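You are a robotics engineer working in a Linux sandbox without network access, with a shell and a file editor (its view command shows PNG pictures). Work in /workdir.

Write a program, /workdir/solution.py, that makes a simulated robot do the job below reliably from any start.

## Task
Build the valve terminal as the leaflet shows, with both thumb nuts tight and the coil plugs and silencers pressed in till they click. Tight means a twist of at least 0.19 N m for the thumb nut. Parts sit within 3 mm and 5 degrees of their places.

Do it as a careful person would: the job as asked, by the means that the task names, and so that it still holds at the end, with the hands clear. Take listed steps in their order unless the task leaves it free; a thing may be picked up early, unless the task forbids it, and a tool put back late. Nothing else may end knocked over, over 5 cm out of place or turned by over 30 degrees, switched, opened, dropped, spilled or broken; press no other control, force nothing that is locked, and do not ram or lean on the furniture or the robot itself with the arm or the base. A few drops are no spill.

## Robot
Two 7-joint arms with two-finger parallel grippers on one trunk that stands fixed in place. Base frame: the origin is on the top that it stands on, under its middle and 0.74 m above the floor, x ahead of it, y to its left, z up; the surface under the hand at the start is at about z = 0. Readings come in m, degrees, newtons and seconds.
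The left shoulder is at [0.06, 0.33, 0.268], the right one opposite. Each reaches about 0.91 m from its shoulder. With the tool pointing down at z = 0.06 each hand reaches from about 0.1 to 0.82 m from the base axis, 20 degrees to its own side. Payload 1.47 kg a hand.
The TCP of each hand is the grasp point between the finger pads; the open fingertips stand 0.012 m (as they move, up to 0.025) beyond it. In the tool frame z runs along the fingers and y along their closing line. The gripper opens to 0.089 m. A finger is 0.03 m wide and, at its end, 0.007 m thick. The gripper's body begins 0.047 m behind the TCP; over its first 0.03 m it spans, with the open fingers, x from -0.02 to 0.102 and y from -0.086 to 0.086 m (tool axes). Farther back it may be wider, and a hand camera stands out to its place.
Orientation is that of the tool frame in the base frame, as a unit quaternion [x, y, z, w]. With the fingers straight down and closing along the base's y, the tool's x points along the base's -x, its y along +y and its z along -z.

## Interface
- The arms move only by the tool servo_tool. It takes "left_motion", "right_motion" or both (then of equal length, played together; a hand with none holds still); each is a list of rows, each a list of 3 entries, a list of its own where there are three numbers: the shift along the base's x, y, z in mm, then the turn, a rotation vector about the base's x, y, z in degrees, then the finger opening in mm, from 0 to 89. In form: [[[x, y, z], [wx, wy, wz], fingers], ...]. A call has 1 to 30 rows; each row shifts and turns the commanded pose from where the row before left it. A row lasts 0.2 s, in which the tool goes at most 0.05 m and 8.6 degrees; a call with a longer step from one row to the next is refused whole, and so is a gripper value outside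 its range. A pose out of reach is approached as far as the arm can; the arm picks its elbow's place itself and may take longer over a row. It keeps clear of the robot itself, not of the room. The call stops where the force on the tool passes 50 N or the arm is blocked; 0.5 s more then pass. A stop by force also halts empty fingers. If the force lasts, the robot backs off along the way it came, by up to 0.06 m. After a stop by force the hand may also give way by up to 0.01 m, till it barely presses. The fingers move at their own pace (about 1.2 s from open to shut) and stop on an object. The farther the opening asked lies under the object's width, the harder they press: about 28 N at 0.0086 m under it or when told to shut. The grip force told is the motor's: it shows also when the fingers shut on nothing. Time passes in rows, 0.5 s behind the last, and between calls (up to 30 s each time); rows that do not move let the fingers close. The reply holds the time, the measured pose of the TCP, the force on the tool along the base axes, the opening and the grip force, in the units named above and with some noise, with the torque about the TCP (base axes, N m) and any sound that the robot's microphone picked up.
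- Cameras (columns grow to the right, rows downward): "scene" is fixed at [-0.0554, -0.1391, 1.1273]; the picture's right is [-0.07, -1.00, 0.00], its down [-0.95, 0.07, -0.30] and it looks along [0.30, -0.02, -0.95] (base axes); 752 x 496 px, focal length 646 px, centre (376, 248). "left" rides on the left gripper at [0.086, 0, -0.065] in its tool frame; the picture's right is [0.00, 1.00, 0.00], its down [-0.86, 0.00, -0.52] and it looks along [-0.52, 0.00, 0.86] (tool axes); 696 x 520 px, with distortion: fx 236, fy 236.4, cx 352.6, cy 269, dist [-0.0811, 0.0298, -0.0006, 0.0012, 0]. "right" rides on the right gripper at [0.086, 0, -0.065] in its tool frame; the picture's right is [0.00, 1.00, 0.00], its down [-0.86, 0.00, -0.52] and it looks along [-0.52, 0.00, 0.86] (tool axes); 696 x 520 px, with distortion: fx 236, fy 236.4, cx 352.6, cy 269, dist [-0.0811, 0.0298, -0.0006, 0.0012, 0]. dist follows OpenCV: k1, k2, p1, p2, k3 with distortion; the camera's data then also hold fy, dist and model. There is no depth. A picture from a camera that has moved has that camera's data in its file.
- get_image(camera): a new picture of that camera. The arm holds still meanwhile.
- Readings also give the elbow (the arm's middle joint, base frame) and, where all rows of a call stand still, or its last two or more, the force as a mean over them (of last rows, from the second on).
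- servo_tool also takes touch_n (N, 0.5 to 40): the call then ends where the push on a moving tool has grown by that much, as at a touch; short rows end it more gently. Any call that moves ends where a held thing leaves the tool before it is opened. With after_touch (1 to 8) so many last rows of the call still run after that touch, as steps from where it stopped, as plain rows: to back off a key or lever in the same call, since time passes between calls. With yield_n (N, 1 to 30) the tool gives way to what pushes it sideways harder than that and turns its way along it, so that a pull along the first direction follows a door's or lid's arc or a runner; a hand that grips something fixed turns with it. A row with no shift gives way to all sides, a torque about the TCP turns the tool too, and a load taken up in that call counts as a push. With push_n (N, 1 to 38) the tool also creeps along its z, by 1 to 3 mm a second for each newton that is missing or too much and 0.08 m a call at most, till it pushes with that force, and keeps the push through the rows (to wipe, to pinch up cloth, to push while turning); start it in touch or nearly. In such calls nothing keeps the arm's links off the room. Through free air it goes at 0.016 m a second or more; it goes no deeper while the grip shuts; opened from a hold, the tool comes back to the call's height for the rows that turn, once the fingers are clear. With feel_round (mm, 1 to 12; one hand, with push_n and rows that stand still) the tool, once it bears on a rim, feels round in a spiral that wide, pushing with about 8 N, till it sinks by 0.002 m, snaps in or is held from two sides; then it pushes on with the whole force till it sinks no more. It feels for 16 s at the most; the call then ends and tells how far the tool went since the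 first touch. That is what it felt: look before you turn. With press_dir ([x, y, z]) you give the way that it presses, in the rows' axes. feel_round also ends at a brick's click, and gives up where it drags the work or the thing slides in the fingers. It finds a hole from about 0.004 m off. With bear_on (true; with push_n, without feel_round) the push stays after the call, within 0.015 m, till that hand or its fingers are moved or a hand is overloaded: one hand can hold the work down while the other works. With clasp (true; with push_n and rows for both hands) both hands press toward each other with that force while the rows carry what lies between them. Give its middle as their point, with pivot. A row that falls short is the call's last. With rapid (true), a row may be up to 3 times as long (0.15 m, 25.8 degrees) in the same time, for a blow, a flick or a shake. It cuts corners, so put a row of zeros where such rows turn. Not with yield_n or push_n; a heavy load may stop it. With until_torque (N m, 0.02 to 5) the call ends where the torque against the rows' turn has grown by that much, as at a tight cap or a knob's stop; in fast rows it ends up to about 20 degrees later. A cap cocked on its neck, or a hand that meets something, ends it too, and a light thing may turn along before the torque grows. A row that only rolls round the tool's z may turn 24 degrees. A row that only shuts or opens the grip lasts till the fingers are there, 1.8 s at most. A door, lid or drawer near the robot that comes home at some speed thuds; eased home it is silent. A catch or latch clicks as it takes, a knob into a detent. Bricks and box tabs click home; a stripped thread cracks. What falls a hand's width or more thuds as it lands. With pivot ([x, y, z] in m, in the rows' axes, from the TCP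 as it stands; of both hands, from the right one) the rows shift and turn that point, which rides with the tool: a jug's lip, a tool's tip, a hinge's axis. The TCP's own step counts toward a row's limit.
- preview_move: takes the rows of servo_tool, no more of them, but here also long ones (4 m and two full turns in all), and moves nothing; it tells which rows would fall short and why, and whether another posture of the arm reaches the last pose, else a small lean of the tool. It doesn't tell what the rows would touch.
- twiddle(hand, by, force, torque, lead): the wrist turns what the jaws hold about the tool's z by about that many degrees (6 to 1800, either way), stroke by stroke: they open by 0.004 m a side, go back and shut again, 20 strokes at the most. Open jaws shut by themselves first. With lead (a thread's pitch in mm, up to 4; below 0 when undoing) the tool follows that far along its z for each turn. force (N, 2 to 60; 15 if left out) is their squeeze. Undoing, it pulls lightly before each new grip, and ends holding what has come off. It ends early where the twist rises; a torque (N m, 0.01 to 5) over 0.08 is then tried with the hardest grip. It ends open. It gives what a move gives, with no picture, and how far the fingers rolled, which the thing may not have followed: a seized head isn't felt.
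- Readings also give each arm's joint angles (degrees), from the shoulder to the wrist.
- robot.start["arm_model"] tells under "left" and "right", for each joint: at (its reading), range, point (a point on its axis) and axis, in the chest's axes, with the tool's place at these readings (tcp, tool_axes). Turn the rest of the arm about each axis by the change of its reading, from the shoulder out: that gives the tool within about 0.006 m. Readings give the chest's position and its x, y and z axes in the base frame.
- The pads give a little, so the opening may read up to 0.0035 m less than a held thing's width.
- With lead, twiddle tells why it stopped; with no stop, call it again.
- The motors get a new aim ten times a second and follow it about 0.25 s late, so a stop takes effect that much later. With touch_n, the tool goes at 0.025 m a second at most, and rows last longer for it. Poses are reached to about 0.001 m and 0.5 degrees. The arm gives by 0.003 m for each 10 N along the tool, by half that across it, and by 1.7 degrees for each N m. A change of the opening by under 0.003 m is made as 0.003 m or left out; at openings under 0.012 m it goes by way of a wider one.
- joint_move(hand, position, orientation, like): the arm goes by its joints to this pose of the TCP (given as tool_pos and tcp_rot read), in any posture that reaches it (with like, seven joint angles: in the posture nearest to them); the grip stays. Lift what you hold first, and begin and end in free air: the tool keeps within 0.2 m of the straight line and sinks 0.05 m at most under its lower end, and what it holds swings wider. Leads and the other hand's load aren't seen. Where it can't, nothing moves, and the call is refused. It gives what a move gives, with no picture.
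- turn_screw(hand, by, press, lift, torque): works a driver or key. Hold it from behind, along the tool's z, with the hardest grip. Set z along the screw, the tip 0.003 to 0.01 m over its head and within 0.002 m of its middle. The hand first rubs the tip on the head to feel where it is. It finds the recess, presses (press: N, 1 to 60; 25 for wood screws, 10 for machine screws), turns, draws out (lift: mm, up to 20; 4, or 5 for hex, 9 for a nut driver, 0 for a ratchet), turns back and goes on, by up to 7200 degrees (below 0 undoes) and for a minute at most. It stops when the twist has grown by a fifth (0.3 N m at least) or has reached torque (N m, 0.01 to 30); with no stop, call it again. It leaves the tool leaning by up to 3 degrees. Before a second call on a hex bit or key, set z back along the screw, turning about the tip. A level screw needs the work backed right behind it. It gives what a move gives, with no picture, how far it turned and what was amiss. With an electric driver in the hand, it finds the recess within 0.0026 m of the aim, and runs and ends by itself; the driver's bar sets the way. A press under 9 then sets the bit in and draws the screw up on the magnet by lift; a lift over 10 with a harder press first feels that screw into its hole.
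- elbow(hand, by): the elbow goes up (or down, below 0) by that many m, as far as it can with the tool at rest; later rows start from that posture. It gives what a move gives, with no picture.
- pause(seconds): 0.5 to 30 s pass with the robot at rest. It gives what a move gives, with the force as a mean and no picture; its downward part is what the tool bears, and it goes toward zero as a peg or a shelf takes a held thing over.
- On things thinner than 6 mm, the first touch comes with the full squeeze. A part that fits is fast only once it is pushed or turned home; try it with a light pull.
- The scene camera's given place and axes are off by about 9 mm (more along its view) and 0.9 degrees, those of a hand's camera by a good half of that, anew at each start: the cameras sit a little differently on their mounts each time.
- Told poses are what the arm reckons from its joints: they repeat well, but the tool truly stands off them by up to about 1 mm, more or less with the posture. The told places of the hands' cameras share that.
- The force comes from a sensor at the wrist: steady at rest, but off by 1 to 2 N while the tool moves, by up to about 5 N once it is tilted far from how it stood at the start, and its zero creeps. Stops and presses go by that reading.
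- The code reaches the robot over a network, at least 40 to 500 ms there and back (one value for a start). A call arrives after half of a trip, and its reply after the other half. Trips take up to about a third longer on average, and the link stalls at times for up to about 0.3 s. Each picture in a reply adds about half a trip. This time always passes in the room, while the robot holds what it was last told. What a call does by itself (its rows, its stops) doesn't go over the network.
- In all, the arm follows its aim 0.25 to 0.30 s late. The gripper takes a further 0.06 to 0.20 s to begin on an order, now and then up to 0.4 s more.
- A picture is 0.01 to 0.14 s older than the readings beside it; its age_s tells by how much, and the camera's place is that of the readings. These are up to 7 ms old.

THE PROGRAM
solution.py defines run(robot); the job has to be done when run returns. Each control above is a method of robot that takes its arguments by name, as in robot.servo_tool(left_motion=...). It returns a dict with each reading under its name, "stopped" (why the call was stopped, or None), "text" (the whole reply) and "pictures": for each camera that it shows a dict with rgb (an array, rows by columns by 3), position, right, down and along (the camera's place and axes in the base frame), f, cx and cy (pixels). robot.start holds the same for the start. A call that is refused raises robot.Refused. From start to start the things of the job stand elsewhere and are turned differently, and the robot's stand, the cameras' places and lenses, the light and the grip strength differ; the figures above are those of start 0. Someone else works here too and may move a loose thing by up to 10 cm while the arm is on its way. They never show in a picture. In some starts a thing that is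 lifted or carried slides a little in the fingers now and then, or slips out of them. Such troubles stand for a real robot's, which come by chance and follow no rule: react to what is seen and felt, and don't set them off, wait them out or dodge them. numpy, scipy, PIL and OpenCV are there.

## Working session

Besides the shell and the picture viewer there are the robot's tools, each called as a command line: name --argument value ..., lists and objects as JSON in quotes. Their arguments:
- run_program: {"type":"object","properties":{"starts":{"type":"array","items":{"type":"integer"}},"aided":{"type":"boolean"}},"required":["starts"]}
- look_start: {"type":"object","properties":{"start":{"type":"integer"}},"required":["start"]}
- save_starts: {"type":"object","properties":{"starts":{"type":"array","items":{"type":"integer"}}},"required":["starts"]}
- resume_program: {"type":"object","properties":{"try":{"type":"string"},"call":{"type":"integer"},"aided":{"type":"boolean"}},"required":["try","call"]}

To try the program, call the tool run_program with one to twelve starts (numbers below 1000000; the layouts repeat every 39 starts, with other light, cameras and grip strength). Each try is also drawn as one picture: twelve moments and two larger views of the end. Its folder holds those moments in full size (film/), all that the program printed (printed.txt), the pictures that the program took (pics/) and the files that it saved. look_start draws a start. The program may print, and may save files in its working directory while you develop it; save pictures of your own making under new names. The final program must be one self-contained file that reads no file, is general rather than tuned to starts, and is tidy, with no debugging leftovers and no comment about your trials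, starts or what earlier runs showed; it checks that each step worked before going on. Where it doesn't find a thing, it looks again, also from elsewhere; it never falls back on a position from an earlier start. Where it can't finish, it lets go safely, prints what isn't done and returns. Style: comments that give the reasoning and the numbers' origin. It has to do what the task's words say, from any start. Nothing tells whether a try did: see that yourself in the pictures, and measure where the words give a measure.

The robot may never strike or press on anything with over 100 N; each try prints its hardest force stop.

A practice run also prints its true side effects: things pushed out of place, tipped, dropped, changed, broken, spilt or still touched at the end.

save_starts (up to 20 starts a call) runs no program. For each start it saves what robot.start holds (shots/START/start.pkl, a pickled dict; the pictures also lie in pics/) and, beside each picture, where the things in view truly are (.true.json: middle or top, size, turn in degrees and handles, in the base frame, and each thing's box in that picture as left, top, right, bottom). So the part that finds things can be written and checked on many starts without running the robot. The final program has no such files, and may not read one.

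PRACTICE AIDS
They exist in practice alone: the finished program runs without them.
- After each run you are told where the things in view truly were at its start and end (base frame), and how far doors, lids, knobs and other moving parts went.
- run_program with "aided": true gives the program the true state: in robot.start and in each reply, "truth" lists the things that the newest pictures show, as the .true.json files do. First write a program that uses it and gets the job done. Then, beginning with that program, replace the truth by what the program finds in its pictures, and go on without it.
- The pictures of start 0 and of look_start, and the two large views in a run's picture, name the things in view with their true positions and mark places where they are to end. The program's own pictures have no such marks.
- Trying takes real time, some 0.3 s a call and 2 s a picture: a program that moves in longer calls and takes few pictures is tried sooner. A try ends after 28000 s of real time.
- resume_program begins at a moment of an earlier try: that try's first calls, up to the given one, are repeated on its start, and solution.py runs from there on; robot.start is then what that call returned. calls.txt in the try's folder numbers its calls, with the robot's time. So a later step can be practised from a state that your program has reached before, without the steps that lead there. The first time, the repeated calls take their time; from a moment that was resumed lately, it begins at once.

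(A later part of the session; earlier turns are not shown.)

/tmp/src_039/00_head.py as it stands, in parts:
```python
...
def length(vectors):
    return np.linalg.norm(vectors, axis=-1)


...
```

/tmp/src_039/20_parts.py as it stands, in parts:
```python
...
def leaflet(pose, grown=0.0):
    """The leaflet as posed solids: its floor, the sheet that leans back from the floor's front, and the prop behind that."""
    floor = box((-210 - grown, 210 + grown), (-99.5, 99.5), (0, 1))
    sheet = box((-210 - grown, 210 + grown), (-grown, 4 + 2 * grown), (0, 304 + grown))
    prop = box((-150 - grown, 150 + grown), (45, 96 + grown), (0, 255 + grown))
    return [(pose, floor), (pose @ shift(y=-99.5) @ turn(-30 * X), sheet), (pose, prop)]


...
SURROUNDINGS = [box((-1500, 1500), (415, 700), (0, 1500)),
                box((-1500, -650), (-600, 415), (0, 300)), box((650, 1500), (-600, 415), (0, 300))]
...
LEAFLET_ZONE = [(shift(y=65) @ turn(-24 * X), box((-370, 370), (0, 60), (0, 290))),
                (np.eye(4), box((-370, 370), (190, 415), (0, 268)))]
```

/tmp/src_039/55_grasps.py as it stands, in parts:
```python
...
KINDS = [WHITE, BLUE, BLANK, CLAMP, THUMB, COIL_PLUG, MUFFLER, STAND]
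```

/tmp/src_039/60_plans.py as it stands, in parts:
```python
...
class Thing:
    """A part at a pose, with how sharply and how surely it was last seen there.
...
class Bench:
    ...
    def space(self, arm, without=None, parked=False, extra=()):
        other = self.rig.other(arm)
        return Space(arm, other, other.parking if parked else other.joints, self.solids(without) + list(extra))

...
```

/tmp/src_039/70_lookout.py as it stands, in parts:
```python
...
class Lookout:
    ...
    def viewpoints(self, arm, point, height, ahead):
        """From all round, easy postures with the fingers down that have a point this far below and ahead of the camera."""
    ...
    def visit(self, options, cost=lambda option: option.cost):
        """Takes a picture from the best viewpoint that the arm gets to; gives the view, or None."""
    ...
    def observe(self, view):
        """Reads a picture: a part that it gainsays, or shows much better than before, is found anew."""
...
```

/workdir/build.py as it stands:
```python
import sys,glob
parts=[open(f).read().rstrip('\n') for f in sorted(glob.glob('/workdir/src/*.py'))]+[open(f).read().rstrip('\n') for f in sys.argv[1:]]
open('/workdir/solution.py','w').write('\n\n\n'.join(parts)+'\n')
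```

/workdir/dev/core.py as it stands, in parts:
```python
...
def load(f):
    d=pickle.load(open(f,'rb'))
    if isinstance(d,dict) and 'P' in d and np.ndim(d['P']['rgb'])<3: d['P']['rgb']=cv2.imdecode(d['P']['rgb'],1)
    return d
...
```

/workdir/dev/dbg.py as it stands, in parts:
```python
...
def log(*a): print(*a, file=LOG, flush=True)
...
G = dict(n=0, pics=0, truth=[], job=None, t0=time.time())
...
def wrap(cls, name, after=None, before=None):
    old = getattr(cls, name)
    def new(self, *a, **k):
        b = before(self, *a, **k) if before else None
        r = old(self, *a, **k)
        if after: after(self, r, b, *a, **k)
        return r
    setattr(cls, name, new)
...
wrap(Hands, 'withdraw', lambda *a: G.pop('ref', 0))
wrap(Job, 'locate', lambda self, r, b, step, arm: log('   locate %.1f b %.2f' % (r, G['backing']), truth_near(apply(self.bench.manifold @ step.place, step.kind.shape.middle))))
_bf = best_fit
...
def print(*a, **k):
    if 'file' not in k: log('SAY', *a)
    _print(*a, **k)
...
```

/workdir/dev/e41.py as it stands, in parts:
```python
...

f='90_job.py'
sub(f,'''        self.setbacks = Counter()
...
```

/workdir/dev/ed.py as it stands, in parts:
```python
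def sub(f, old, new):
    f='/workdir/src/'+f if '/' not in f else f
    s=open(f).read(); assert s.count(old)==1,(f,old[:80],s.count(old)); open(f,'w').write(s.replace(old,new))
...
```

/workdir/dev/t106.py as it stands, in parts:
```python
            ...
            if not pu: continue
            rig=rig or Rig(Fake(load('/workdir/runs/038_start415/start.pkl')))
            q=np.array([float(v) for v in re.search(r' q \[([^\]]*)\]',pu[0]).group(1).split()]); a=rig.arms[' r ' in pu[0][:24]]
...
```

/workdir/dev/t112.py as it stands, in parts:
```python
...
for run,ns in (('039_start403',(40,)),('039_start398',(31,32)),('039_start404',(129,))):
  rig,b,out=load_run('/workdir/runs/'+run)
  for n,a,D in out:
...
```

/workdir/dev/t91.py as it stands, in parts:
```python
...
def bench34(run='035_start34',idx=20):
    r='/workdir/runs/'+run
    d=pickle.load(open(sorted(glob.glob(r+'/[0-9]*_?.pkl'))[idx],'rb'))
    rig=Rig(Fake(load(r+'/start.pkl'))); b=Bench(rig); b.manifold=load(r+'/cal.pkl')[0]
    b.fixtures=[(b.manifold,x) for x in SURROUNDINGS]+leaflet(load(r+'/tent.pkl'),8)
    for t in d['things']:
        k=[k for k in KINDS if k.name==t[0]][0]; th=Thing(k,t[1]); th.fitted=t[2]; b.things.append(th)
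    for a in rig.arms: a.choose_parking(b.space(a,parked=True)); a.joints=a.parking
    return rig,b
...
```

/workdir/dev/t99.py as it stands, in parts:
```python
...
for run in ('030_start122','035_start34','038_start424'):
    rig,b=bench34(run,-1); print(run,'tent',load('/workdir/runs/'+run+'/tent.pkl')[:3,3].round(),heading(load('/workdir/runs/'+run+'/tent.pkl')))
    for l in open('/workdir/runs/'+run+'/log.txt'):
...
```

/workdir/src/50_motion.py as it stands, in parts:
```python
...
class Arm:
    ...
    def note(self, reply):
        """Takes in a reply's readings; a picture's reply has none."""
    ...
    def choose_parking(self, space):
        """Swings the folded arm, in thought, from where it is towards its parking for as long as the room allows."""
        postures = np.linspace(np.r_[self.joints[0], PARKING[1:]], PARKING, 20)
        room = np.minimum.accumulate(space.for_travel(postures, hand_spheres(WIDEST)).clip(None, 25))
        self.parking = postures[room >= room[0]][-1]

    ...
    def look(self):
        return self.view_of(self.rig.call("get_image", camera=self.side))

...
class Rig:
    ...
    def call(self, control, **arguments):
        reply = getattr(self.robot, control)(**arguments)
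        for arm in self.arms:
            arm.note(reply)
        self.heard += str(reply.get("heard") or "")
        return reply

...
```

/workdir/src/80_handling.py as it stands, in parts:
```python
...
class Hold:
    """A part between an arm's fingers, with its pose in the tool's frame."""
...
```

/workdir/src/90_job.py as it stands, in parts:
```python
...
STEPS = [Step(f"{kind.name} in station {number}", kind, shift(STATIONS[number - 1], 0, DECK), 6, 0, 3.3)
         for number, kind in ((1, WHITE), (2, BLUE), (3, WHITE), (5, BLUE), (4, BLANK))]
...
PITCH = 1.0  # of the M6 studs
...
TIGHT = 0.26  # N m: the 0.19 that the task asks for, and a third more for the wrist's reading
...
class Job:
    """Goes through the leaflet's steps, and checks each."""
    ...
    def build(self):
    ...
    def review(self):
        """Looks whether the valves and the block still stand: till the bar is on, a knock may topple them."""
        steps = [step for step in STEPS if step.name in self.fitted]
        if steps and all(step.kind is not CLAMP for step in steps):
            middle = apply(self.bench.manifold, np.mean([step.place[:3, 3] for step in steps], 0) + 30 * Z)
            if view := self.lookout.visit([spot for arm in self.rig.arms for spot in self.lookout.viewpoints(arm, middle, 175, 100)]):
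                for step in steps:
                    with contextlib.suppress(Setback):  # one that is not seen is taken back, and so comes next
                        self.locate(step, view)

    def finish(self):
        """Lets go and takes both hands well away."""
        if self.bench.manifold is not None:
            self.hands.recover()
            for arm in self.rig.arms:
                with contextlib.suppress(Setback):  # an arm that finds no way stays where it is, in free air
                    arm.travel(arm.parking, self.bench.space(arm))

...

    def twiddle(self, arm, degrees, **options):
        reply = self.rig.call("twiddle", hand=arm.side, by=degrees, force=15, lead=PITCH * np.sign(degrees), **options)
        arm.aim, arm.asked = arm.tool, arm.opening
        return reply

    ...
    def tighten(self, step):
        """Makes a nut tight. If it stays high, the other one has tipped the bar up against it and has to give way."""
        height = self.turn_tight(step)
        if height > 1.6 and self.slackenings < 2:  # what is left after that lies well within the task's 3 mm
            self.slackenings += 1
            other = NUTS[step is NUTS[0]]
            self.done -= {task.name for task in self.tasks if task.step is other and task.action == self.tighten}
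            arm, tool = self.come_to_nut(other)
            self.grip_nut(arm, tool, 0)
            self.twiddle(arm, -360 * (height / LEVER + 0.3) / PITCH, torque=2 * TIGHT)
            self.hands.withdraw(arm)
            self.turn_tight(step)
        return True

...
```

```bash
cd /workdir; sed -n 1,135p src/50_motion.py; sed -n 1,110p src/60_plans.py
```

```text
# ---------------------------------------------------------------- moving an arm

FLOOR = 70.0  # hands travel above the tallest loose part (59), since parts may have been moved unseen
HOP = np.array([40, 30, 40, 35, 50, 45, 100])  # the longest joint move, joint by joint: a short one needs no detour
STRAIGHT_WRIST = 16.0  # bent less than this, a tool pose hardly tells one posture from another
PARKING = np.array([-80.0, -25, 0, 112, 0, 93, 0])  # folded and swung out to its own side, the hand 400 high
MARGIN = 10.0  # kept from all that is known while travelling
SWEEP = np.array([1, 1, 0.8, 0.8, 0.5, 0.5, 0.25])  # how much room each joint sweeps, against the first
NO_LOAD = np.zeros((0, 4))  # a load is the spheres of a held part, in the tool's frame
Posture = namedtuple("Posture", "joints cost")


class Space:
    """The room that one arm has while the other stands still."""

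    def __init__(self, arm, other, others_joints, solids):
        self.chain = arm.chain
        body = [(np.eye(4), solid) for solid in TRUNK + other.chain.column + other.solids(others_joints)]
        column = [(np.eye(4), solid) for solid in arm.chain.column]
        self.room, self.column, self.body = Obstacles(solids + body), Obstacles(column), Obstacles(body + column)
        self.things = Obstacles(solids)
        self.guards = Obstacles((np.eye(4), each.chain.guard) for each in (arm, other))

    def for_hand(self, tools, spheres, floor=0.0):
        """The clearance of spheres that ride on the tool, for a stack of its poses."""
        placed = carry(tools, spheres)
        height = (placed[..., 2] - placed[..., 3]).min(-1) - floor
        guarded = self.guards.clearance(carry(tools, GUARDED))
        return np.min([self.room.clearance(placed), self.column.clearance(placed), guarded, height], 0)

    def for_links(self, joints):
        """The clearance of the arm itself, also from its own hand, for a stack of postures."""
        links, hand = self.chain.arm_spheres(joints), carry(self.chain.tool_poses(joints), HAND_HULL)
        own = length(links[:, :5, None, :3] - hand[:, None, :, :3]) - links[:, :5, None, 3] - hand[:, None, :, 3]
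        return np.min([self.room.clearance(links), self.things.clearance(self.chain.bulges(joints)), own.min((1, 2)),
                       self.column.clearance(links[:, 5:]) + 45, (links[..., 2] - links[..., 3]).min(-1) - FLOOR / 2], 0)

    def for_travel(self, joints, spheres):
        return np.minimum(self.for_hand(self.chain.tool_poses(joints), spheres, FLOOR - MARGIN), self.for_links(joints))

    def ways_up(self, tool, hand, load, part=()):
        """The nearest poses in free air that straight moves from this one get to: the plumb one, then slanting ones.

        They are open to the loaded hand, and also to the empty one while the part's posed solids stay behind.
        """
        slants = [Z + 0.8 * turn(angle * Z)[:3, 0] for angle in range(0, 360, 45)]
        backward = [tool[:3, 2] / tool[2, 2]] if -0.6 < tool[2, 2] < -0.4 else []  # from under an overhang, along the fingers
        both, behind = np.vstack([hand, load]), Obstacles(part)
        for way in [Z] + sorted(slants, key=lambda slant: slant @ tool[:3, 2]) + backward:
            tools = np.array([shift(*(rise * way)) @ tool for rise in range(0, 130, 5)])
            room = self.for_hand(tools, hand)
            if way is not Z:
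                room = np.minimum(self.for_hand(tools, both), behind.clearance(carry(tools, hand)))
            free = (np.minimum.accumulate(room) > 0.4) & (self.for_hand(tools, both, FLOOR - MARGIN) > MARGIN + 2)
            if free.any():
                yield tools[free.argmax()]

    def route(self, start, goal, spheres, barred, leeway, margin=MARGIN):
        """Postures to pass by straight joint moves, or None: a tree of such moves grows from either end till the two meet.

        The tool strays no farther than the leeway from the box that its two ends span.
        """
        ends = np.array([start, goal])
        tight, places = self.for_travel(ends, spheres) - 1.5, self.chain.tool_poses(ends)[:, :3, 3]

        def near(postures):
            return (np.abs(self.chain.tool_poses(postures)[:, :3, 3] - places.mean(0)) < np.ptp(places, axis=0) / 2 + leeway).all(1)

        def advance(here, there):
            """The posture to which a straight move gets: there itself, or one well short of what is in the way."""
            line = np.linspace(here, there, int(np.abs(there - here).max() / 2.5) + 2)
            margins = (tight + 0.1 * length(line[:, None] - ends)).min(1).clip(None, margin)  # an end may be nearer to something
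            free = (self.for_travel(line, spheres) > margins) & near(line) & (length(line[:, None] - barred) > 12).all(1)
            return there if free.all() else line[max(free.argmin() - 4, 0)]

        def grow(tree, target):
            """Adds a node, which is the way to it from the root, as near to the target as a move from the nearest one gets."""
            way = min(tree, key=lambda way: length((way[-1] - target) * SWEEP))
            tree.append(way + [advance(way[-1], target)])
            return tree[-1][-1]

        outward, homeward = [[start]], [[goal]]
        detours = (posture for postures in self._detours(ends, spheres, margin) for posture in postures[near(postures)])
        turns = itertools.cycle([(outward, homeward), (homeward, outward)])
        for target, (first, second) in zip(itertools.chain([goal], detours), turns):
            reached = grow(first, target)
            if grow(second, reached) is reached:
                break
        else:
            return None
        path = outward[-1] + homeward[-1][-2::-1]
        for _ in range(2):  # corners are cut from the start on, then from the goal back
            stops = [stop for a, b in zip(path, path[1:]) for stop in (a, (a + b) / 2)] + path[-1:]
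            path = stops[:1]
            while len(stops) > 1:
                ahead = next((k for k in range(len(stops) - 1, 1, -1) if advance(stops[0], stops[k]) is stops[k]), 1)
                stops = stops[ahead:]
                path.insert(0, stops[0])
        return path[1:]

    def _detours(self, ends, spheres, margin):
        """Stacks of free postures to head for: over the tool's straight line, then upright ones, then scattered round these."""
        chain, chance = self.chain, np.random.default_rng(0)
        tools, shares, boldness = chain.tool_poses(ends), chance.random((150, 1)), np.linspace(0.1, 1, 150)[:, None]
        between = ends[0] + shares * (ends[1] - ends[0]) + boldness * chance.normal(0, 25, (150, 7))
        targets = chain.tool_poses(between)
        on_line = tools[0, :3, 3] + shares * (tools[1] - tools[0])[:3, 3]
        targets[:, :3, 3] = on_line + 50 * Z + boldness * chance.normal(0, 60, (150, 3))
        upright = [[swing, shoulder, 0, elbow, 0, 180 - shoulder - elbow, roll] for swing in range(-175, 176, 25)
                   for shoulder, elbow in ((-45, 140), (-35, 130), (-35, 105), (-15, 112), (-10, 85), (10, 95))
                   for roll in np.linspace(*ends[:, 6], 3)]
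        plain = np.vstack([chain.solve(raised(tools, height), ends, 12)[0] for height in (50, 110, 200)] + [upright])
        plain = plain[np.argsort(length((plain[:, None] - ends) * SWEEP).sum(1))]
        scattered = np.where(chance.random((900, 1)) < 0.5, chance.choice(ends, 900), chance.choice(plain, 900))
        for postures in chain.solve(targets, between, 6)[0], plain[:60], scattered + chance.normal(0, 30, scattered.shape):
            # With the elbow folded or the shoulder bent further than this, the robot fears for itself.
            postures = postures[(chain.slack(postures) > 3) & (postures[:, 5] > STRAIGHT_WRIST)
                                & (postures[:, 3] < 160) & (np.abs(postures[:, 1]) < 70)]
            yield postures[self.for_travel(postures, spheres) > margin + 8] if len(postures) else postures


class Arm:
    """One arm with its gripper and camera: what it last reported, and its plain moves."""

    def __init__(self, rig, side):
        self.rig, self.side, self.readings = rig, side, {}
        start = rig.robot.start
        self.chain = Chain(start["arm_model"][side], frame(*start["chest axes"], 1000 * np.array(start["chest position"])))
        self.note(start)
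        self.camera = Camera(start["pictures"][side], self.tool)
        self.aim, self.asked = self.tool, WIDEST  # rows go on from what was commanded, not from what was reached
        self.load = NO_LOAD
        self.parking = PARKING
        self.shunned = np.zeros((0, 7))  # postures that the robot would not go to

# ---------------------------------------------------------------- planning a part's way

# How an arm gets at a part: the part's pose as the grasp takes it, the opening of the fingers,
# the tool's pose in free air from which it comes down, and the arm's posture up there.
Access = namedtuple("Access", "pose opening hover joints cost")
Move = namedtuple("Move", "arm grasp pick place fits")
Drag = namedtuple("Drag", "arm access lift way cost")

AWKWARD = 56.0  # a move that costs more is cramped enough to prefer putting the part down on the way
CRAMPED = 62.0  # a pick that costs more lies at the very end of what the robot allows
LIFT = 25.0  # the last stretch down to a part, and the first one up, is plumb
LOW_LIFT = 8.0  # under the trunk's plate there is no room for more
LEANS = ((0, LIFT), (25, LIFT), (45, LIFT), (60, LOW_LIFT))  # of the fingers in a drag, each with its lift
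PICK_GAPS, RELEASE_GAPS = (10, 6, 3.5), (3, 2)


class Thing:
    """A part at a pose, with how sharply and how surely it was last seen there.

    One picture tells the pose of a part that lies flat on the table. One that may have fallen is unsure
    till it has been studied from several sides, which counts as sharper than any one picture.
    """

    def __init__(self, kind, pose):
        self.kind, self.pose = kind, pose
        self.fitted, self.height = False, 0.0  # whether it is on its place, and how high over its seat
        self.sharpness, self.trust, self.inspected, self.unsure = 0.0, 0.0, False, False

    @property
    def studied(self):
        return self.sharpness == np.inf

    def gap_to(self, pose):
        """How far the part's middle is shifted (mm), and the part turned (degrees), from a pose or one that looks like it."""
        to_middle = shift(*self.kind.shape.middle)
        step = difference(pose @ to_middle, self.kind.twin_near(self.pose, pose) @ to_middle)
        return length(step[:3]), length(step[3:])

    @property
    def middle(self):
        return apply(self.pose, self.kind.shape.middle)

    @property
    def solids(self):
        return [(self.pose, solid) for solid in self.kind.shape.solids]

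    @property
    def foot(self):
        """The points on which the part rests."""
        points = apply(self.pose, self.kind.shape.edge_points)
        return points[points[:, 2] < points[:, 2].min() + 1]

    def tops(self, along):
        """Places to press on: over the middle of the foot, and a fifth of its length from there either way along it."""
        reach = (self.foot - self.middle) @ along
        eyes = self.middle + 100 * Z + np.outer(np.interp((0.5, 0.3, 0.7), (0, 1), (reach.min(), reach.max())), along)
        return [eye - (depth - 1) * Z for eye in eyes if np.isfinite(depth := Obstacles(self.solids).cast(eye, -Z[None])[0][0])]


class Bench:
    """What is known to stand on the table, and the ways to move a part among it."""

    def __init__(self, rig):
        self.rig, self.things = rig, []
        self.manifold = None
        self.fixtures = []  # posed solids besides the manifold: the leaflet, the wall and the side tables
        self.body = [(np.eye(4), solid) for solid in TRUNK + [solid for arm in rig.arms for solid in arm.chain.column]]
        self.barred = []  # arms with tool poses that turned out not to work
        self.dragged = []  # the places from which a part has been dragged, each with the way

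    def solids(self, without=None):
        posed = self.fixtures + [solid for thing in self.things if thing is not without for solid in thing.solids]
        return posed + [(self.manifold, solid) for solid in MANIFOLD.solids if self.manifold is not None]

    def loose(self, kind):
        return [thing for thing in self.things if thing.kind is kind and not thing.fitted]

    def missing(self, kind):
        return sum(thing.kind is kind for thing in self.things) < kind.count

    def space(self, arm, without=None, parked=False, extra=()):
        other = self.rig.other(arm)
        return Space(arm, other, other.parking if parked else other.joints, self.solids(without) + list(extra))

    def send(self, arm, joints, opening=None):
        """Takes an arm to a posture, with the other one out of its way."""
        other = self.rig.other(arm)
        if not other.parked:
            other.travel(other.parking, self.space(other))
        if opening is not None and abs(opening - arm.asked) > 0.5:
            arm.grip(opening)
        arm.travel(joints, self.space(arm))

    @contextlib.contextmanager
    def barring(self, arm, tool):
        """After a setback in this block, the arm is not sent to this pose of the tool again."""
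        try:
            yield
        except Setback:
            self.barred.append((arm.side, tool))
            raise

    def access(self, arm, space, kind, grasp, poses, gaps, tries=3, lift=LIFT):
        """The cheapest way for an arm to get a grasp on to a part in one of some poses, or None.

        The gaps are what the fingers may stand open on each side of the part, the wider ones preferred.
        With no kind of part given, the poses are the tool's own.
        """
        tools, options = poses @ grasp.tool, []
        usable, doubt = space.for_hand(tools, hand_spheres(grasp.width)) > 0.4, np.zeros(len(tools))
```

```bash
cd /workdir/dev; export OMP_NUM_THREADS=1; python - <<'E'
from ed import sub
sub('90_job.py','''            if view := self.lookout.visit([spot for arm in self.rig.arms for spot in self.lookout.viewpoints(arm, middle, 175, 100)]):
''','''            options = [option for arm in self.rig.arms for option in self.lookout.viewpoints(arm, middle, 175, 100)]
            if view := self.lookout.visit(options):
''')
sub('/workdir/dev/dbg.py',"lambda self, r, b, step, arm: log('   locate %.1f b %.2f' % (r, G['backing'])","lambda self, r, b, step, view: log('   locate %.1f b %.2f' % (r, G['backing']), step.name")
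open('/workdir/dev/dbg.py','a').write('''
wrap(Job, 'review', lambda self, r, b: log('REVIEWED'), lambda self: log('REVIEW'))
_hfit = Hold.fit
def _hf(self, view, slides, *a):
    r = _hfit(self, view, slides, *a)
    if len(slides) > 3: log('   check %.2f far %.2f' % (G['near'], r[1]))
    G['near'] = r[1]; return r
Hold.fit = _hf
''')
E
cat > mkres.py <<'E'
import pickle,base64,zlib,sys,glob,numpy as np
S=[]
for run,pic,last in eval(sys.argv[1]):
    r='/workdir/runs/'+run; st=pickle.load(open(r+'/start.pkl','rb'))
    st={k:v for k,v in st.items() if k not in('truth','text')}
    st['pictures']={s:{k:(np.asarray(v).tolist() if isinstance(v,np.ndarray) else v) for k,v in p.items() if k!='rgb'} for s,p in st['pictures'].items()}
    D=pickle.load(open(glob.glob(r+'/%03d_?.pkl'%pic)[0],'rb')); print(run,'call',D['n'],D['fitted'])
    S.append(dict(start=st,cal=pickle.load(open(r+'/cal.pkl','rb')),tent=pickle.load(open(r+'/tent.pkl','rb')),things=D['things'],fitted=D['fitted'],state=D['state'],last=last))
open('x_res.py','w').write('''
import base64, zlib
STATES = pickle.loads(zlib.decompress(base64.b64decode(%r)))
class Proxy:
    def __init__(self, robot, st):
        self.robot = robot
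        self.start = dict(st, pictures={s: dict(p, rgb=np.zeros((520, 696, 3))) for s, p in st['pictures'].items()})
    def __getattr__(self, name): return getattr(self.robot, name)
def run(robot):
    S = min(STATES, key=lambda S: sum(length(np.subtract(S['state'][h + '_tool_pos'], robot.start[h + '_tool_pos'])) for h in ('left', 'right')))
    job = Job(Proxy(robot, S['start'])); b, lo = job.bench, job.lookout
    b.manifold, mounts = S['cal']
    for a, m in zip(job.rig.arms, mounts):
        a.camera.mount = m; a.note(robot.start); a.aim, a.asked = a.tool, a.opening
    b.fixtures = [(b.manifold, x) for x in SURROUNDINGS] + [(b.manifold @ p, s) for p, s in LEAFLET_ZONE]
    for a in job.rig.arms: a.choose_parking(b.space(a, parked=True))
    lo.sheets = leaflet(S['tent'], 8); b.fixtures = [(b.manifold, x) for x in SURROUNDINGS] + lo.sheets
    for n, pose, fitted, sharp, trust in S['things']:
        t = Thing([k for k in KINDS if k.name == n][0], pose); t.fitted, t.sharpness, t.trust = fitted, sharp, trust; b.things.append(t)
    for st in STEPS:
        if st.name in S['fitted']:
            job.fitted[st.name] = min((t for t in b.things if t.fitted), key=lambda t: length((t.pose - b.manifold @ st.place)[:3, 3]))
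    job.done = {t.name for t in job.tasks if t.step.name in job.fitted and t.action != job.tighten}
    job.tasks = job.tasks[:[t.name for t in job.tasks].index(S['last']) + 1]
    lo.begin = lo.survey = lambda: None
    job.make_room = lambda _: True
    try:
        lo.observe(min(job.rig.arms, key=lambda a: a.parked).look())
        job.review()
        job.build()
    except Setback as e: print('Stopped', e)
    except Exception: log(traceback.format_exc()); raise
    job.finish()
''' % base64.b64encode(zlib.compress(pickle.dumps(S))))
E
grep -n "DONE running down the right" -B6 -A3 ../runs/039_start400/log.txt | cut -c1-150; grep -n "PIC" ../runs/039_start400/log.txt | sed -n 66,76p; sed -n 135,175p ../src/50_motion.py
```

```text
496-  #348 1022s twidd l {'by': np.float64(1070.4595279101763), 'force': 15, 'lead': np.float64(1.0)} [287.7  -2.2 100.7] F [ 0.4 -0.1 -0.3] w 37.6 T 
497-  #349 1024s servo l {'touch_n': 15} [287.5  -2.1 126. ] F [ 0.4 -0.1 -0.1] w 37.6 T [ 0.    0.06 -0.02] q [ 40  -4  16 140   2  44 126] dR [ -0.4
498-  #350 1025s servo l {'touch_n': 10} [287.5  -2.2 125.8] F [ 0.3 -0.2 -0.1] w 37.6 T [ 0.02  0.05 -0.02] q [ 40  -4  16 140   2  44 126] dR [ -0.4
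499-  #351 PIC 069_l by locate
500-   manifold [-0.95  0.68  0.48 -0.03  0.03  0.03]
501-   locate 2.3 b 0.89 []
502:DONE running down the right thumb nut 1025s
503-  #352 1027s servo l  [287.5  -2.2 125.8] F [ 0.3 -0.1 -0.1] w 37.6 T [ 0.01  0.05 -0.02] q [ 40  -4  16 140   2  44 126] dR    
504-  #353 1028s joint l  [288.6  -1.6 122.6] F [ 0.3  0.  -0.1] w 37.6 T [-0.01  0.05 -0.01] q [ 39  -4  17 140   2  44 144] dR    dq 8.7
505-  #354 PIC 070_l by come_over
425:  #304 PIC 056_l by pick
433:  #310 PIC 057_l by aim
438:  #313 PIC 058_l by aim
445:  #317 PIC 059_l by locate
450:  #320 PIC 060_l by locate
457:  #325 PIC 061_l by locate
463:  #328 PIC 062_l by come_over
467:  #331 PIC 063_l by locate
472:  #334 PIC 064_l by locate
479:  #339 PIC 065_l by locate
483:  #340 PIC 066_l by recover

    def note(self, reply):
        """Takes in a reply's readings; a picture's reply has none."""
        self.readings.update(reply)
        self.joints, position, quaternion, self.force, width = (
            np.array(self.readings[f"{self.side}_{name}"], float)
            for name in ("joint angles", "tool_pos", "tcp_rot", "ft_force", "grip_width"))
        self.opening, self.tool = 1000 * float(width), shift(*(1000 * position))
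        self.tool[:3, :3] = Rotation.from_quat(quaternion).as_matrix()

    @property
    def parked(self):
        return np.abs(self.joints - self.parking).max() < 15

    def solids(self, joints):
        """Rods round the arm and its hand in a posture, with the 40 mm that the robot keeps between its arms."""
        hand = carry(self.chain.tool_poses(joints[None])[0], HAND_HULL)
        spheres = np.vstack([self.chain.arm_spheres(joints[None])[0], hand]) + (0, 0, 0, 40)
        x, y, z = self.chain.shoulder
        return [rod(x, y, 133, (z - 75, z + 75))] + [rod(x, y, r, (z - 0.8 * r, z + 0.8 * r)) for x, y, z, r in spheres]

    def choose_parking(self, space):
        """Swings the folded arm, in thought, from where it is towards its parking for as long as the room allows."""
        postures = np.linspace(np.r_[self.joints[0], PARKING[1:]], PARKING, 20)
        room = np.minimum.accumulate(space.for_travel(postures, hand_spheres(WIDEST)).clip(None, 25))
        self.parking = postures[room >= room[0]][-1]

    def view_of(self, reply):
        return View(self.camera, reply["pictures"][self.side], self.opening)

    def look(self):
        return self.view_of(self.rig.call("get_image", camera=self.side))

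    def servo(self, goal=None, pace=25.0, rest=0, **options):
        """Moves the tool in a straight line by rows of pace mm, then rests for some rows; tells why it stopped early."""
        goal = self.aim if goal is None else goal
        step = difference(self.aim, goal)
        count = int(np.ceil(max(length(step[:3]) / pace, length(step[3:]) / 6, not rest)))
        rows = [[(step[:3] / count).tolist(), (step[3:] / count).tolist(), self.asked] for _ in range(count)]
        rows += [[[0, 0, 0], [0, 0, 0], self.asked]] * rest
        for first in range(0, len(rows), 30):
```

```bash
cd /workdir/dev; python mkres.py "[('039_start398',34,'fitting the white valve in station 3'),('039_start400',69,'retightening the right thumb nut')]"; cd ..; sed -n '158,162p' runs/039_start398/calls.txt | cut -c1-150; sed -n '349,353p' runs/039_start400/calls.txt | cut -c1-150; python build.py dev/dbg.py dev/x_res.py; python -m pyflakes solution.py 2>/dev/null | head; python -c "import solution"
```

```text
039_start398 call 160 ['white valve in station 1']
039_start400 call 351 ['white valve in station 1', 'blue valve in station 2', 'white valve in station 3', 'blue valve in station 5', 'blanking block in station 4', 'clamp bar', 'left thumb nut', 'right thumb nut']
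158 274.0 s servo_tool
159 274.1 s get_image
160 276.6 s get_image
161 279.4 s servo_tool
162 280.4 s joint_move
349 1024.2 s servo_tool
350 1025.1 s servo_tool
351 1025.3 s get_image
352 1026.9 s servo_tool
353 1028.2 s joint_move
```

resume_program --try "039_start398" --call 160

```text
start 398: the program ran to its end; ended at 545 s after 162 calls; force stops 0; side effects: none; picture: runs/040_start398/film.png
truly, at the start (base frame, m): solenoid valve middle [0.382, 0.032, 0.03], turned -117.0 degrees; solenoid valve middle [0.123, -0.025, 0.03], turned 8.0 degrees; solenoid valve middle [0.2, 0.173, 0.03], turned 128.0 degrees; solenoid valve middle [0.404, 0.146, 0.03], turned -102.0 degrees; blanking block middle [0.298, 0.312, 0.015], turned 126.0 degrees; clamp bar middle [0.105, -0.18, 0.005], turned -152.0 degrees; thumb nut middle [0.202, -0.373, 0.009], turned 110.0 degrees; thumb nut middle [0.258, -0.378, 0.009], turned 33.0 degrees; silencer middle [0.396, -0.082, 0.008], turned 26.0 degrees; silencer middle [0.405, -0.25, 0.008], turned 114.0 degrees; coil plug middle [0.489, -0.467, 0.009], turned -168.0 degrees; coil plug middle [0.428, -0.553, 0.009], turned 86.0 degrees; coil plug middle [0.395, -0.155, 0.009], turned -89.0 degrees; coil plug middle [0.351, -0.577, 0.009], turned -94.0 degrees; leaflet middle [0.552, -0.137, 0.133], turned -87.0 degrees; silencer holder middle [0.395, -0.42, 0.009], turned -90.0 degrees
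truly, at the end (base frame, m): solenoid valve middle [0.3, -0.13, 0.06], turned -90.0 degrees; solenoid valve middle [0.123, -0.025, 0.03], turned 8.0 degrees; solenoid valve middle [0.3, -0.058, 0.06], turned -90.0 degrees; solenoid valve middle [0.3, -0.094, 0.06], turned -90.0 degrees; clamp bar middle [0.105, -0.18, 0.005], turned -152.0 degrees; thumb nut middle [0.202, -0.373, 0.009], turned 110.0 degrees; thumb nut middle [0.258, -0.378, 0.009], turned 33.0 degrees; silencer middle [0.406, -0.051, 0.008], turned -52.0 degrees; silencer middle [0.405, -0.25, 0.008], turned 114.0 degrees; coil plug middle [0.489, -0.467, 0.009], turned -168.0 degrees; coil plug middle [0.428, -0.553, 0.009], turned 86.0 degrees; coil plug middle [0.395, -0.155, 0.009], turned -89.0 degrees; coil plug middle [0.351, -0.577, 0.009], turned -94.0 degrees
```

```bash
cd /workdir; grep -vE "^  #" runs/040_start398/log.txt | cut -c1-200
```

```text
   obs 15 things 0.5s  
REVIEW
   manifold [-0.69  0.48  0.3   0.02  0.01  0.08]
LOSE white valve in station 1 b 0.39 []
REVIEWED
DONE making room 283s
   obs 14 things 3.1s -white(300,-58,60|-90,0 sinf t0.0?) +white(366,91,27|91,90 s0.8 t2.4) +coil (395,-156,9|-1,90 s0.8 t2.5) +silen(406,-51,8|-48,93 s0.8 t2.2)
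   obs 14 things 1.5s  +white(366,90,27|89,90 s1.1 t2.9) +blue (121,-25,30|9,0 s0.6 t2.0)
   obs 14 things 0.7s  +coil (394,-156,9|1,90 s1.0 t2.5)
STUDY white valve [300. -58.  92.] 3 views -> (array([298.4, -91.3,  48.7]), 'up', array([-0.97, -0.  ,  0.25]), 'yaw -91') 5s truth []
INSPECTED white valve [300.09 -57.83  59.6 ]
AGAIN fitting the white valve in station 1 297s
PICK white valve [298. -91.  49.] left STAGE to [160. 130.   0.] cost 24 2 9 real 327
   low 0.93 [ 0.79 -0.62  0.02] truth []
   low 0.85 [-0.01  0.01 -0.01] truth []
   hold vs plan [0.21 0.   0.42 0.   0.05 0.  ]
   check 0.81 far 0.27
   measure 0.82 [ 0.24  0.63 -0.47 -0.   -0.    0.  ] truth []
   obs 15 things 1.8s  +white(159,130,30|-179,0 s1.3 t2.6) +blue (123,-25,30|8,0 s1.0 t2.5)
AGAIN fitting the white valve in station 1 348s
PICK white valve [159. 130.  30.] right fits cost 0 2 2 real 389
   obs 15 things 1.3s  +white(159,131,30|-180,0 s1.5 t2.7)
   low 0.74 [0.31 0.13 0.37] truth []
   hold vs plan [-0.21  0.   -0.63  0.   -0.02  0.  ]
   check 0.66 far 0.33
   check 0.72 far 0.33
   measure 0.72 [ 0.    1.11  0.34 -0.03  0.    0.05] truth []
   manifold [-0.96  0.31  0.21 -0.1   0.04  0.01]
   check 0.67 far 0.39
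   measure 0.67 [ 0.   -0.14  0.06 -0.03  0.    0.04] truth []
   manifold [-0.79  0.36  0.35 -0.11 -0.   -0.01]
SEAT white valve in station 1 True from [ 0.11  0.65  9.42  0.06 -0.02  0.14] to [ 0.31  0.55 -0.08 -0.06 -0.02  0.14]
   manifold [-0.64  0.5   0.53 -0.08  0.    0.04]
   locate 0.7 b 0.94 white valve in station 1 []
DONE fitting the white valve in station 1 397s
PICK blue valve [415. 211.  30.] right fits cost 0 1 20 real 453
   obs 15 things 1.5s  +blue (415,210,30|-89,0 s1.3 t2.3)
   low 0.90 [-0.53  0.37  0.45] truth []
   hold vs plan [ 1.12  0.    0.08  0.   -0.04  0.  ]
   check 0.63 far 0.32
   check 0.65 far 0.32
   measure 0.65 [-0.    1.08 -0.11 -0.01 -0.    0.01] truth []
   manifold [-1.03  0.61  0.66 -0.1  -0.02 -0.02]
   check 0.66 far 0.31
   measure 0.66 [ 0.   -0.01  0.01 -0.01 -0.    0.01] truth []
   manifold [-1.05  0.45  0.5  -0.15 -0.02  0.01]
SEAT blue valve in station 2 True from [-0.18 -0.47  9.06  0.28 -0.14 -0.03] to [-0.38 -0.17  0.26  0.28 -0.14 -0.03]
   manifold [-0.81  0.48  0.57 -0.13 -0.03 -0.03]
   locate -0.0 b 0.91 blue valve in station 2 []
DONE fitting the blue valve in station 2 432s
PICK white valve [366.  90.  27.] right STAGE to [381. 170.   0.] cost 20 1 10 real 506
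   obs 15 things 1.8s  +white(364,91,27|90,90 s1.6 t2.7) +silen(405,-51,8|-47,93 s1.0 t2.3)
   low 0.91 [-0.11  0.21  0.35] truth []
   hold vs plan [-0.49  0.   -0.34 -0.   -0.07  0.  ]
   check 0.72 far 0.17
   measure 0.72 [-0.16  0.94  0.33 -0.   -0.    0.01] truth []
   obs 15 things 1.2s  +white(379,170,30|-90,0 s1.3 t2.7)
AGAIN fitting the white valve in station 3 468s
PICK white valve [379. 170.  30.] left fits cost 0 9 17 real 564
   obs 15 things 1.2s  +white(381,170,30|-90,0 s1.3 t2.8)
   low 0.88 [-0.14  0.03  0.52] truth []
   hold vs plan [-0.25  0.   -0.18  0.   -0.01  0.  ]
   check 0.93 far 0.37
   check 0.92 far 0.44
   measure 0.91 [ 0.01  0.19  0.87 -0.01  0.    0.01] truth []
   manifold [ 0.8  -0.31 -0.09  0.07  0.04  0.02]
   check 0.98 far 0.46
   measure 0.98 [ 0.   -0.05  0.17  0.01  0.   -0.01] truth []
   manifold [ 0.95 -0.16 -0.21  0.07 -0.09  0.06]
SEAT white valve in station 3 True from [ 0.39 -0.21  8.91  0.15 -0.03 -0.07] to [-0.31  1.09  0.21 -0.77 -0.72 -1.33]
   manifold [ 0.85  0.06 -0.01 -0.04 -0.01 -0.02]
   locate 0.7 b 0.94 white valve in station 3 []
DONE fitting the white valve in station 3 533s
   obs 15 things 0.2s  
```

resume_program --try "039_start400" --call 351

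```text
start 400: the program ran to its end; ended at 1440 s after 98 calls; force stops 0; side effects: none; picture: runs/041_start400/film.png
truly, at the start (base frame, m): solenoid valve middle [0.391, 0.22, 0.03], turned 163.0 degrees; solenoid valve middle [0.191, 0.373, 0.03], turned -93.0 degrees; solenoid valve middle [0.407, 0.417, 0.03], turned 43.0 degrees; solenoid valve middle [0.202, 0.434, 0.03], turned 31.0 degrees; blanking block middle [0.261, 0.495, 0.015], turned -103.0 degrees; clamp bar middle [0.156, 0.153, 0.005], turned 87.0 degrees; thumb nut middle [0.345, -0.087, 0.009], turned -30.0 degrees; thumb nut middle [0.25, -0.242, 0.009], turned 102.0 degrees; silencer middle [0.093, -0.14, 0.008], turned -155.0 degrees; silencer middle [0.415, 0.112, 0.008], turned 62.0 degrees; coil plug middle [0.174, -0.091, 0.009], turned -49.0 degrees; coil plug middle [0.297, -0.113, 0.009], turned 76.0 degrees; coil plug middle [0.325, -0.177, 0.009], turned -67.0 degrees; coil plug middle [0.081, -0.073, 0.009], turned -87.0 degrees; leaflet middle [0.578, 0.097, 0.133], turned -92.0 degrees; silencer holder middle [0.395, -0.17, 0.009], turned -90.0 degrees
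truly, at the end (base frame, m): solenoid valve middle [0.3, 0.192, 0.059], turned -90.0 degrees; solenoid valve middle [0.3, 0.156, 0.06], turned -90.0 degrees; solenoid valve middle [0.3, 0.12, 0.06], turned -90.0 degrees; solenoid valve middle [0.3, 0.048, 0.06], turned -90.0 degrees; blanking block middle [0.3, 0.084, 0.045], turned 90.0 degrees; clamp bar middle [0.288, 0.121, 0.065], turned 90.0 degrees; thumb nut middle [0.288, 0.242, 0.078], turned 48.0 degrees; thumb nut middle [0.288, -0.002, 0.079], turned -19.0 degrees; silencer middle [0.093, -0.14, 0.008], turned -155.0 degrees; silencer middle [0.415, 0.112, 0.008], turned 62.0 degrees; coil plug middle [0.174, -0.091, 0.009], turned -49.0 degrees; coil plug middle [0.297, -0.113, 0.009], turned 76.0 degrees; coil plug middle [0.325, -0.177, 0.009], turned -67.0 degrees; coil plug middle [0.081, -0.073, 0.009], turned -87.0 degrees
```

```bash
cd /workdir; grep -E "^[A-Z]|twidd|locate" runs/041_start400/log.txt | cut -c1-150,230-400; grep twidd runs/041_start400/log.txt | grep -o "w [0-9.]*\|{'by[^}]*}\|{'fing[^}]*}\|it turns.*N m\|the twist.*for" | paste -sd' '
```

```text
REVIEW
REVIEWED
DONE making room 1025s
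  #7 1045s twidd l {'by': 720, 'force': 15, 'lead': np.float64(1.0), 'torque': 0.26} [288.1  -0.7  98.7] F [ 0.2 -0.2  0. ] w 37.2 T [ 0.02  0.02 -0.0t rose to the torque asked for {'fingers rolled': 10.0, 'strokes': 2} 
   locate 2.6 b 0.92 right thumb nut []
  #23 1108s twidd r {'by': np.float64(-284.78236386683824), 'force': 15, 'lead': np.float64(-1.0), 'torque': 0.52} [288.7 241.4  99.6] F [ 0.1  0.9 -0.5   0.  104.2]  {'fingers rolled': -285.0, 'strokes': 5} 
  #32 1132s twidd r {'by': 720, 'force': 15, 'lead': np.float64(1.0), 'torque': 0.26} [288.4  -1.7  99.1] F [ 0.5  1.2 -0.1] w 37.2 T [-0.19  0.07  0.st rose to the torque asked for {'fingers rolled': 17.0, 'strokes': 2} 
   locate 2.2 b 0.94 right thumb nut []
DONE tightening the right thumb nut 1134s
  #42 1156s twidd r {'by': 720, 'force': 15, 'lead': np.float64(1.0), 'torque': 0.26} [288.7 241.9  99.4] F [ 0.3  0.9 -0.1] w 37.6 T [-0.14  0.05  0. to the torque asked for {'fingers rolled': 10.0, 'strokes': 2} 
   locate -1.4 b 0.88 left thumb nut []
DONE tightening the left thumb nut 1158s
  #52 1180s twidd r {'by': 720, 'force': 15, 'lead': np.float64(1.0), 'torque': 0.26} [288.7  -1.1  98.7] F [0.3 1.1 0. ] w 37.2 T [-0.15  0.05  0.  ]rose to the torque asked for {'fingers rolled': 21.0, 'strokes': 2} 
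   locate 2.2 b 0.95 right thumb nut []
  #62 1217s twidd r {'by': np.float64(-254.05153151183958), 'force': 15, 'lead': np.float64(-1.0), 'torque': 0.52} [288.2 241.4  99.2] F [ 0.3  0.8 -073.4]  {'fingers rolled': -254.0, 'strokes': 3} 
  #71 1258s twidd r {'by': 720, 'force': 15, 'lead': np.float64(1.0), 'torque': 0.26} [288.3  -2.5  98.2] F [0.  0.8 0.1] w 37.2 T [-0.13  0.    0.01]he strokes slip, at about 0.21 N m {'fingers rolled': 193.0, 'strokes': 4} 
  #73 1285s twidd r {'by': 720, 'force': 15, 'lead': np.float64(1.0), 'torque': 0.26} [288.1  -3.1  98.4] F [0.2 1.1 0.1] w 37.2 T [-0.17  0.04  0.  ]rose to the torque asked for {'fingers rolled': 153.0, 'strokes': 4} 
  #75 1299s twidd r {'by': 720, 'force': 15, 'lead': np.float64(1.0), 'torque': 0.26} [289.1  -1.2  99.1] F [0.3 0.9 0. ] w 37.6 T [-0.13  0.05  0.  ]rose to the torque asked for {'fingers rolled': 1.0, 'strokes': 2} 
   locate 0.9 b 0.96 right thumb nut []
DONE retightening the right thumb nut 1302s
  #85 1346s twidd r {'by': 720, 'force': 15, 'lead': np.float64(1.0), 'torque': 0.26} [288.6 241.7  98.5] F [0.1 0.7 0.3] w 36.7 T [-0.11  0.02  0.02] the torque asked for {'fingers rolled': 204.0, 'strokes': 5} 
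  #87 1413s twidd r {'by': 720, 'force': 15, 'lead': np.float64(1.0), 'torque': 0.26} [288.4 241.4  98.7] F [0.3 1.2 0.4] w 37.6 T [-0.18  0.06  0.  ]rokes': 8} 
  #89 1426s twidd r {'by': 720, 'force': 15, 'lead': np.float64(1.0), 'torque': 0.26} [290.2 241.7  99.2] F [0.3 1.1 0. ] w 37.6 T [-0.16  0.04  0.01] the torque asked for {'fingers rolled': 1.0, 'strokes': 2} 
   locate 0.4 b 0.91 left thumb nut []
DONE tightening the left thumb nut 1429s
{'by': 720, 'force': 15, 'lead': np.float64(1.0), 'torque': 0.26} w 37.2 the twist at the wrist rose to the torque asked for {'fingers rolled': 10.0, 'strokes': 2} {'by': np.float64(-284.78236386683824), 'force': 15, 'lead': np.float64(-1.0), 'torque': 0.52} w 37.6 {'fingers rolled': -285.0, 'strokes': 5} {'by': 720, 'force': 15, 'lead': np.float64(1.0), 'torque': 0.26} w 37.2 the twist at the wrist rose to the torque asked for {'fingers rolled': 17.0, 'strokes': 2} {'by': 720, 'force': 15, 'lead': np.float64(1.0), 'torque': 0.26} w 37.6 the twist at the wrist rose to the torque asked for {'fingers rolled': 10.0, 'strokes': 2} {'by': 720, 'force': 15, 'lead': np.float64(1.0), 'torque': 0.26} w 37.2 the twist at the wrist rose to the torque asked for {'fingers rolled': 21.0, 'strokes': 2} {'by': np.float64(-254.05153151183958), 'force': 15, 'lead': np.float64(-1.0), 'torque': 0.52} w 38.0 {'fingers rolled': -254.0, 'strokes': 3} {'by': 720, 'force': 15, 'lead': np.float64(1.0), 'torque': 0.26} w 37.2 it turns too hard, or the strokes slip, at about 0.21 N m {'fingers rolled': 193.0, 'strokes': 4} {'by': 720, 'force': 15, 'lead': np.float64(1.0), 'torque': 0.26} w 37.2 the twist at the wrist rose to the torque asked for {'fingers rolled': 153.0, 'strokes': 4} {'by': 720, 'force': 15, 'lead': np.float64(1.0), 'torque': 0.26} w 37.6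 the twist at the wrist rose to the torque asked for {'fingers rolled': 1.0, 'strokes': 2} {'by': 720, 'force': 15, 'lead': np.float64(1.0), 'torque': 0.26} w 36.7 the twist at the wrist rose to the torque asked for {'fingers rolled': 204.0, 'strokes': 5} {'by': 720, 'force': 15, 'lead': np.float64(1.0), 'torque': 0.26} w 37.6 {'fingers rolled': 587.0, 'strokes': 8} {'by': 720, 'force': 15, 'lead': np.float64(1.0), 'torque': 0.26} w 37.6 the twist at the wrist rose to the torque asked for {'fingers rolled': 1.0, 'strokes': 2}
```

```bash
cd /workdir; python build.py; python -m pyflakes solution.py 2>&1 | head -5; awk 'length>132{print FNR": "length}' solution.py; sed -n 1,60p src/00_head.py; wc solution.py
```

```text
python3.13: No module named pyflakes
"""Builds the valve terminal of the leaflet with two arms and their hand cameras.

Lengths are millimetres, angles degrees, forces newtons; a pose is a 4 x 4 matrix.
"""
import contextlib
import copy
import functools
import itertools
from collections import Counter, namedtuple

import cv2
import numpy as np
from scipy.ndimage import uniform_filter
from scipy.optimize import least_squares
from scipy.spatial.transform import Rotation

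X, Y, Z = np.eye(3)


class Setback(Exception):
    """A step did not work out; the caller may look again and try anew."""


# ---------------------------------------------------------------- poses

def shift(x=0.0, y=0.0, z=0.0):
    pose = np.eye(4)
    pose[:3, 3] = x, y, z
    return pose


def turn(vector):
    """The rotation about a vector by as many degrees as it is long."""
    pose = np.eye(4)
    pose[:3, :3] = cv2.Rodrigues(np.radians(np.asarray(vector, float)))[0]
    return pose


def frame(x, y, z, origin):
    """The pose with these axes, made exactly square."""
    u, _, v = np.linalg.svd(np.column_stack([x, y, z]))
    pose = shift(*origin)
    pose[:3, :3] = u @ v
    return pose


def inverse(pose):
    back = np.eye(4)
    back[:3, :3] = pose[:3, :3].T
    back[:3, 3] = -pose[:3, 3] @ pose[:3, :3]
    return back


def apply(pose, points):
    """Points (n x 3) moved by one pose, or by each of a stack of poses."""
    points = np.asarray(points, float)
    if points.ndim == 1:
        return pose[..., :3, :3] @ points + pose[..., :3, 3]
    return points @ np.swapaxes(pose[..., :3, :3], -1, -2) + pose[..., None, :3, 3]

  2569  18438 145329 solution.py
```

```bash
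cd /workdir/dev; python - <<'E'
from ed import sub
f='90_job.py'
sub(f,'''    def twiddle(self, arm, degrees, **options):
        reply = self.rig.call("twiddle", hand=arm.side, by=degrees, force=15, lead=PITCH * np.sign(degrees), **options)''','''    def twiddle(self, arm, degrees, force=15, **options):
        reply = self.rig.call("twiddle", hand=arm.side, by=degrees, force=force, lead=PITCH * np.sign(degrees), **options)''')
sub(f,"/ PITCH, torque=2 * TIGHT)\n","/ PITCH, force=50, torque=2 * TIGHT)  # a light grip would slip\n")
sub(f,"self.slackenings < 2:  # what is left after that lies well within the task's 3 mm","self.slackenings < 3:  # a picture may be 1 mm out, so this must not go on for ever")
E
cd ..; python build.py dev/dbg.py; python -c "import solution"; awk 'length>132{print FILENAME": "FNR": "length}' src/*.py; rm -rf /tmp/src_042; cp -r src /tmp/src_042
```

```text
(no output)
```

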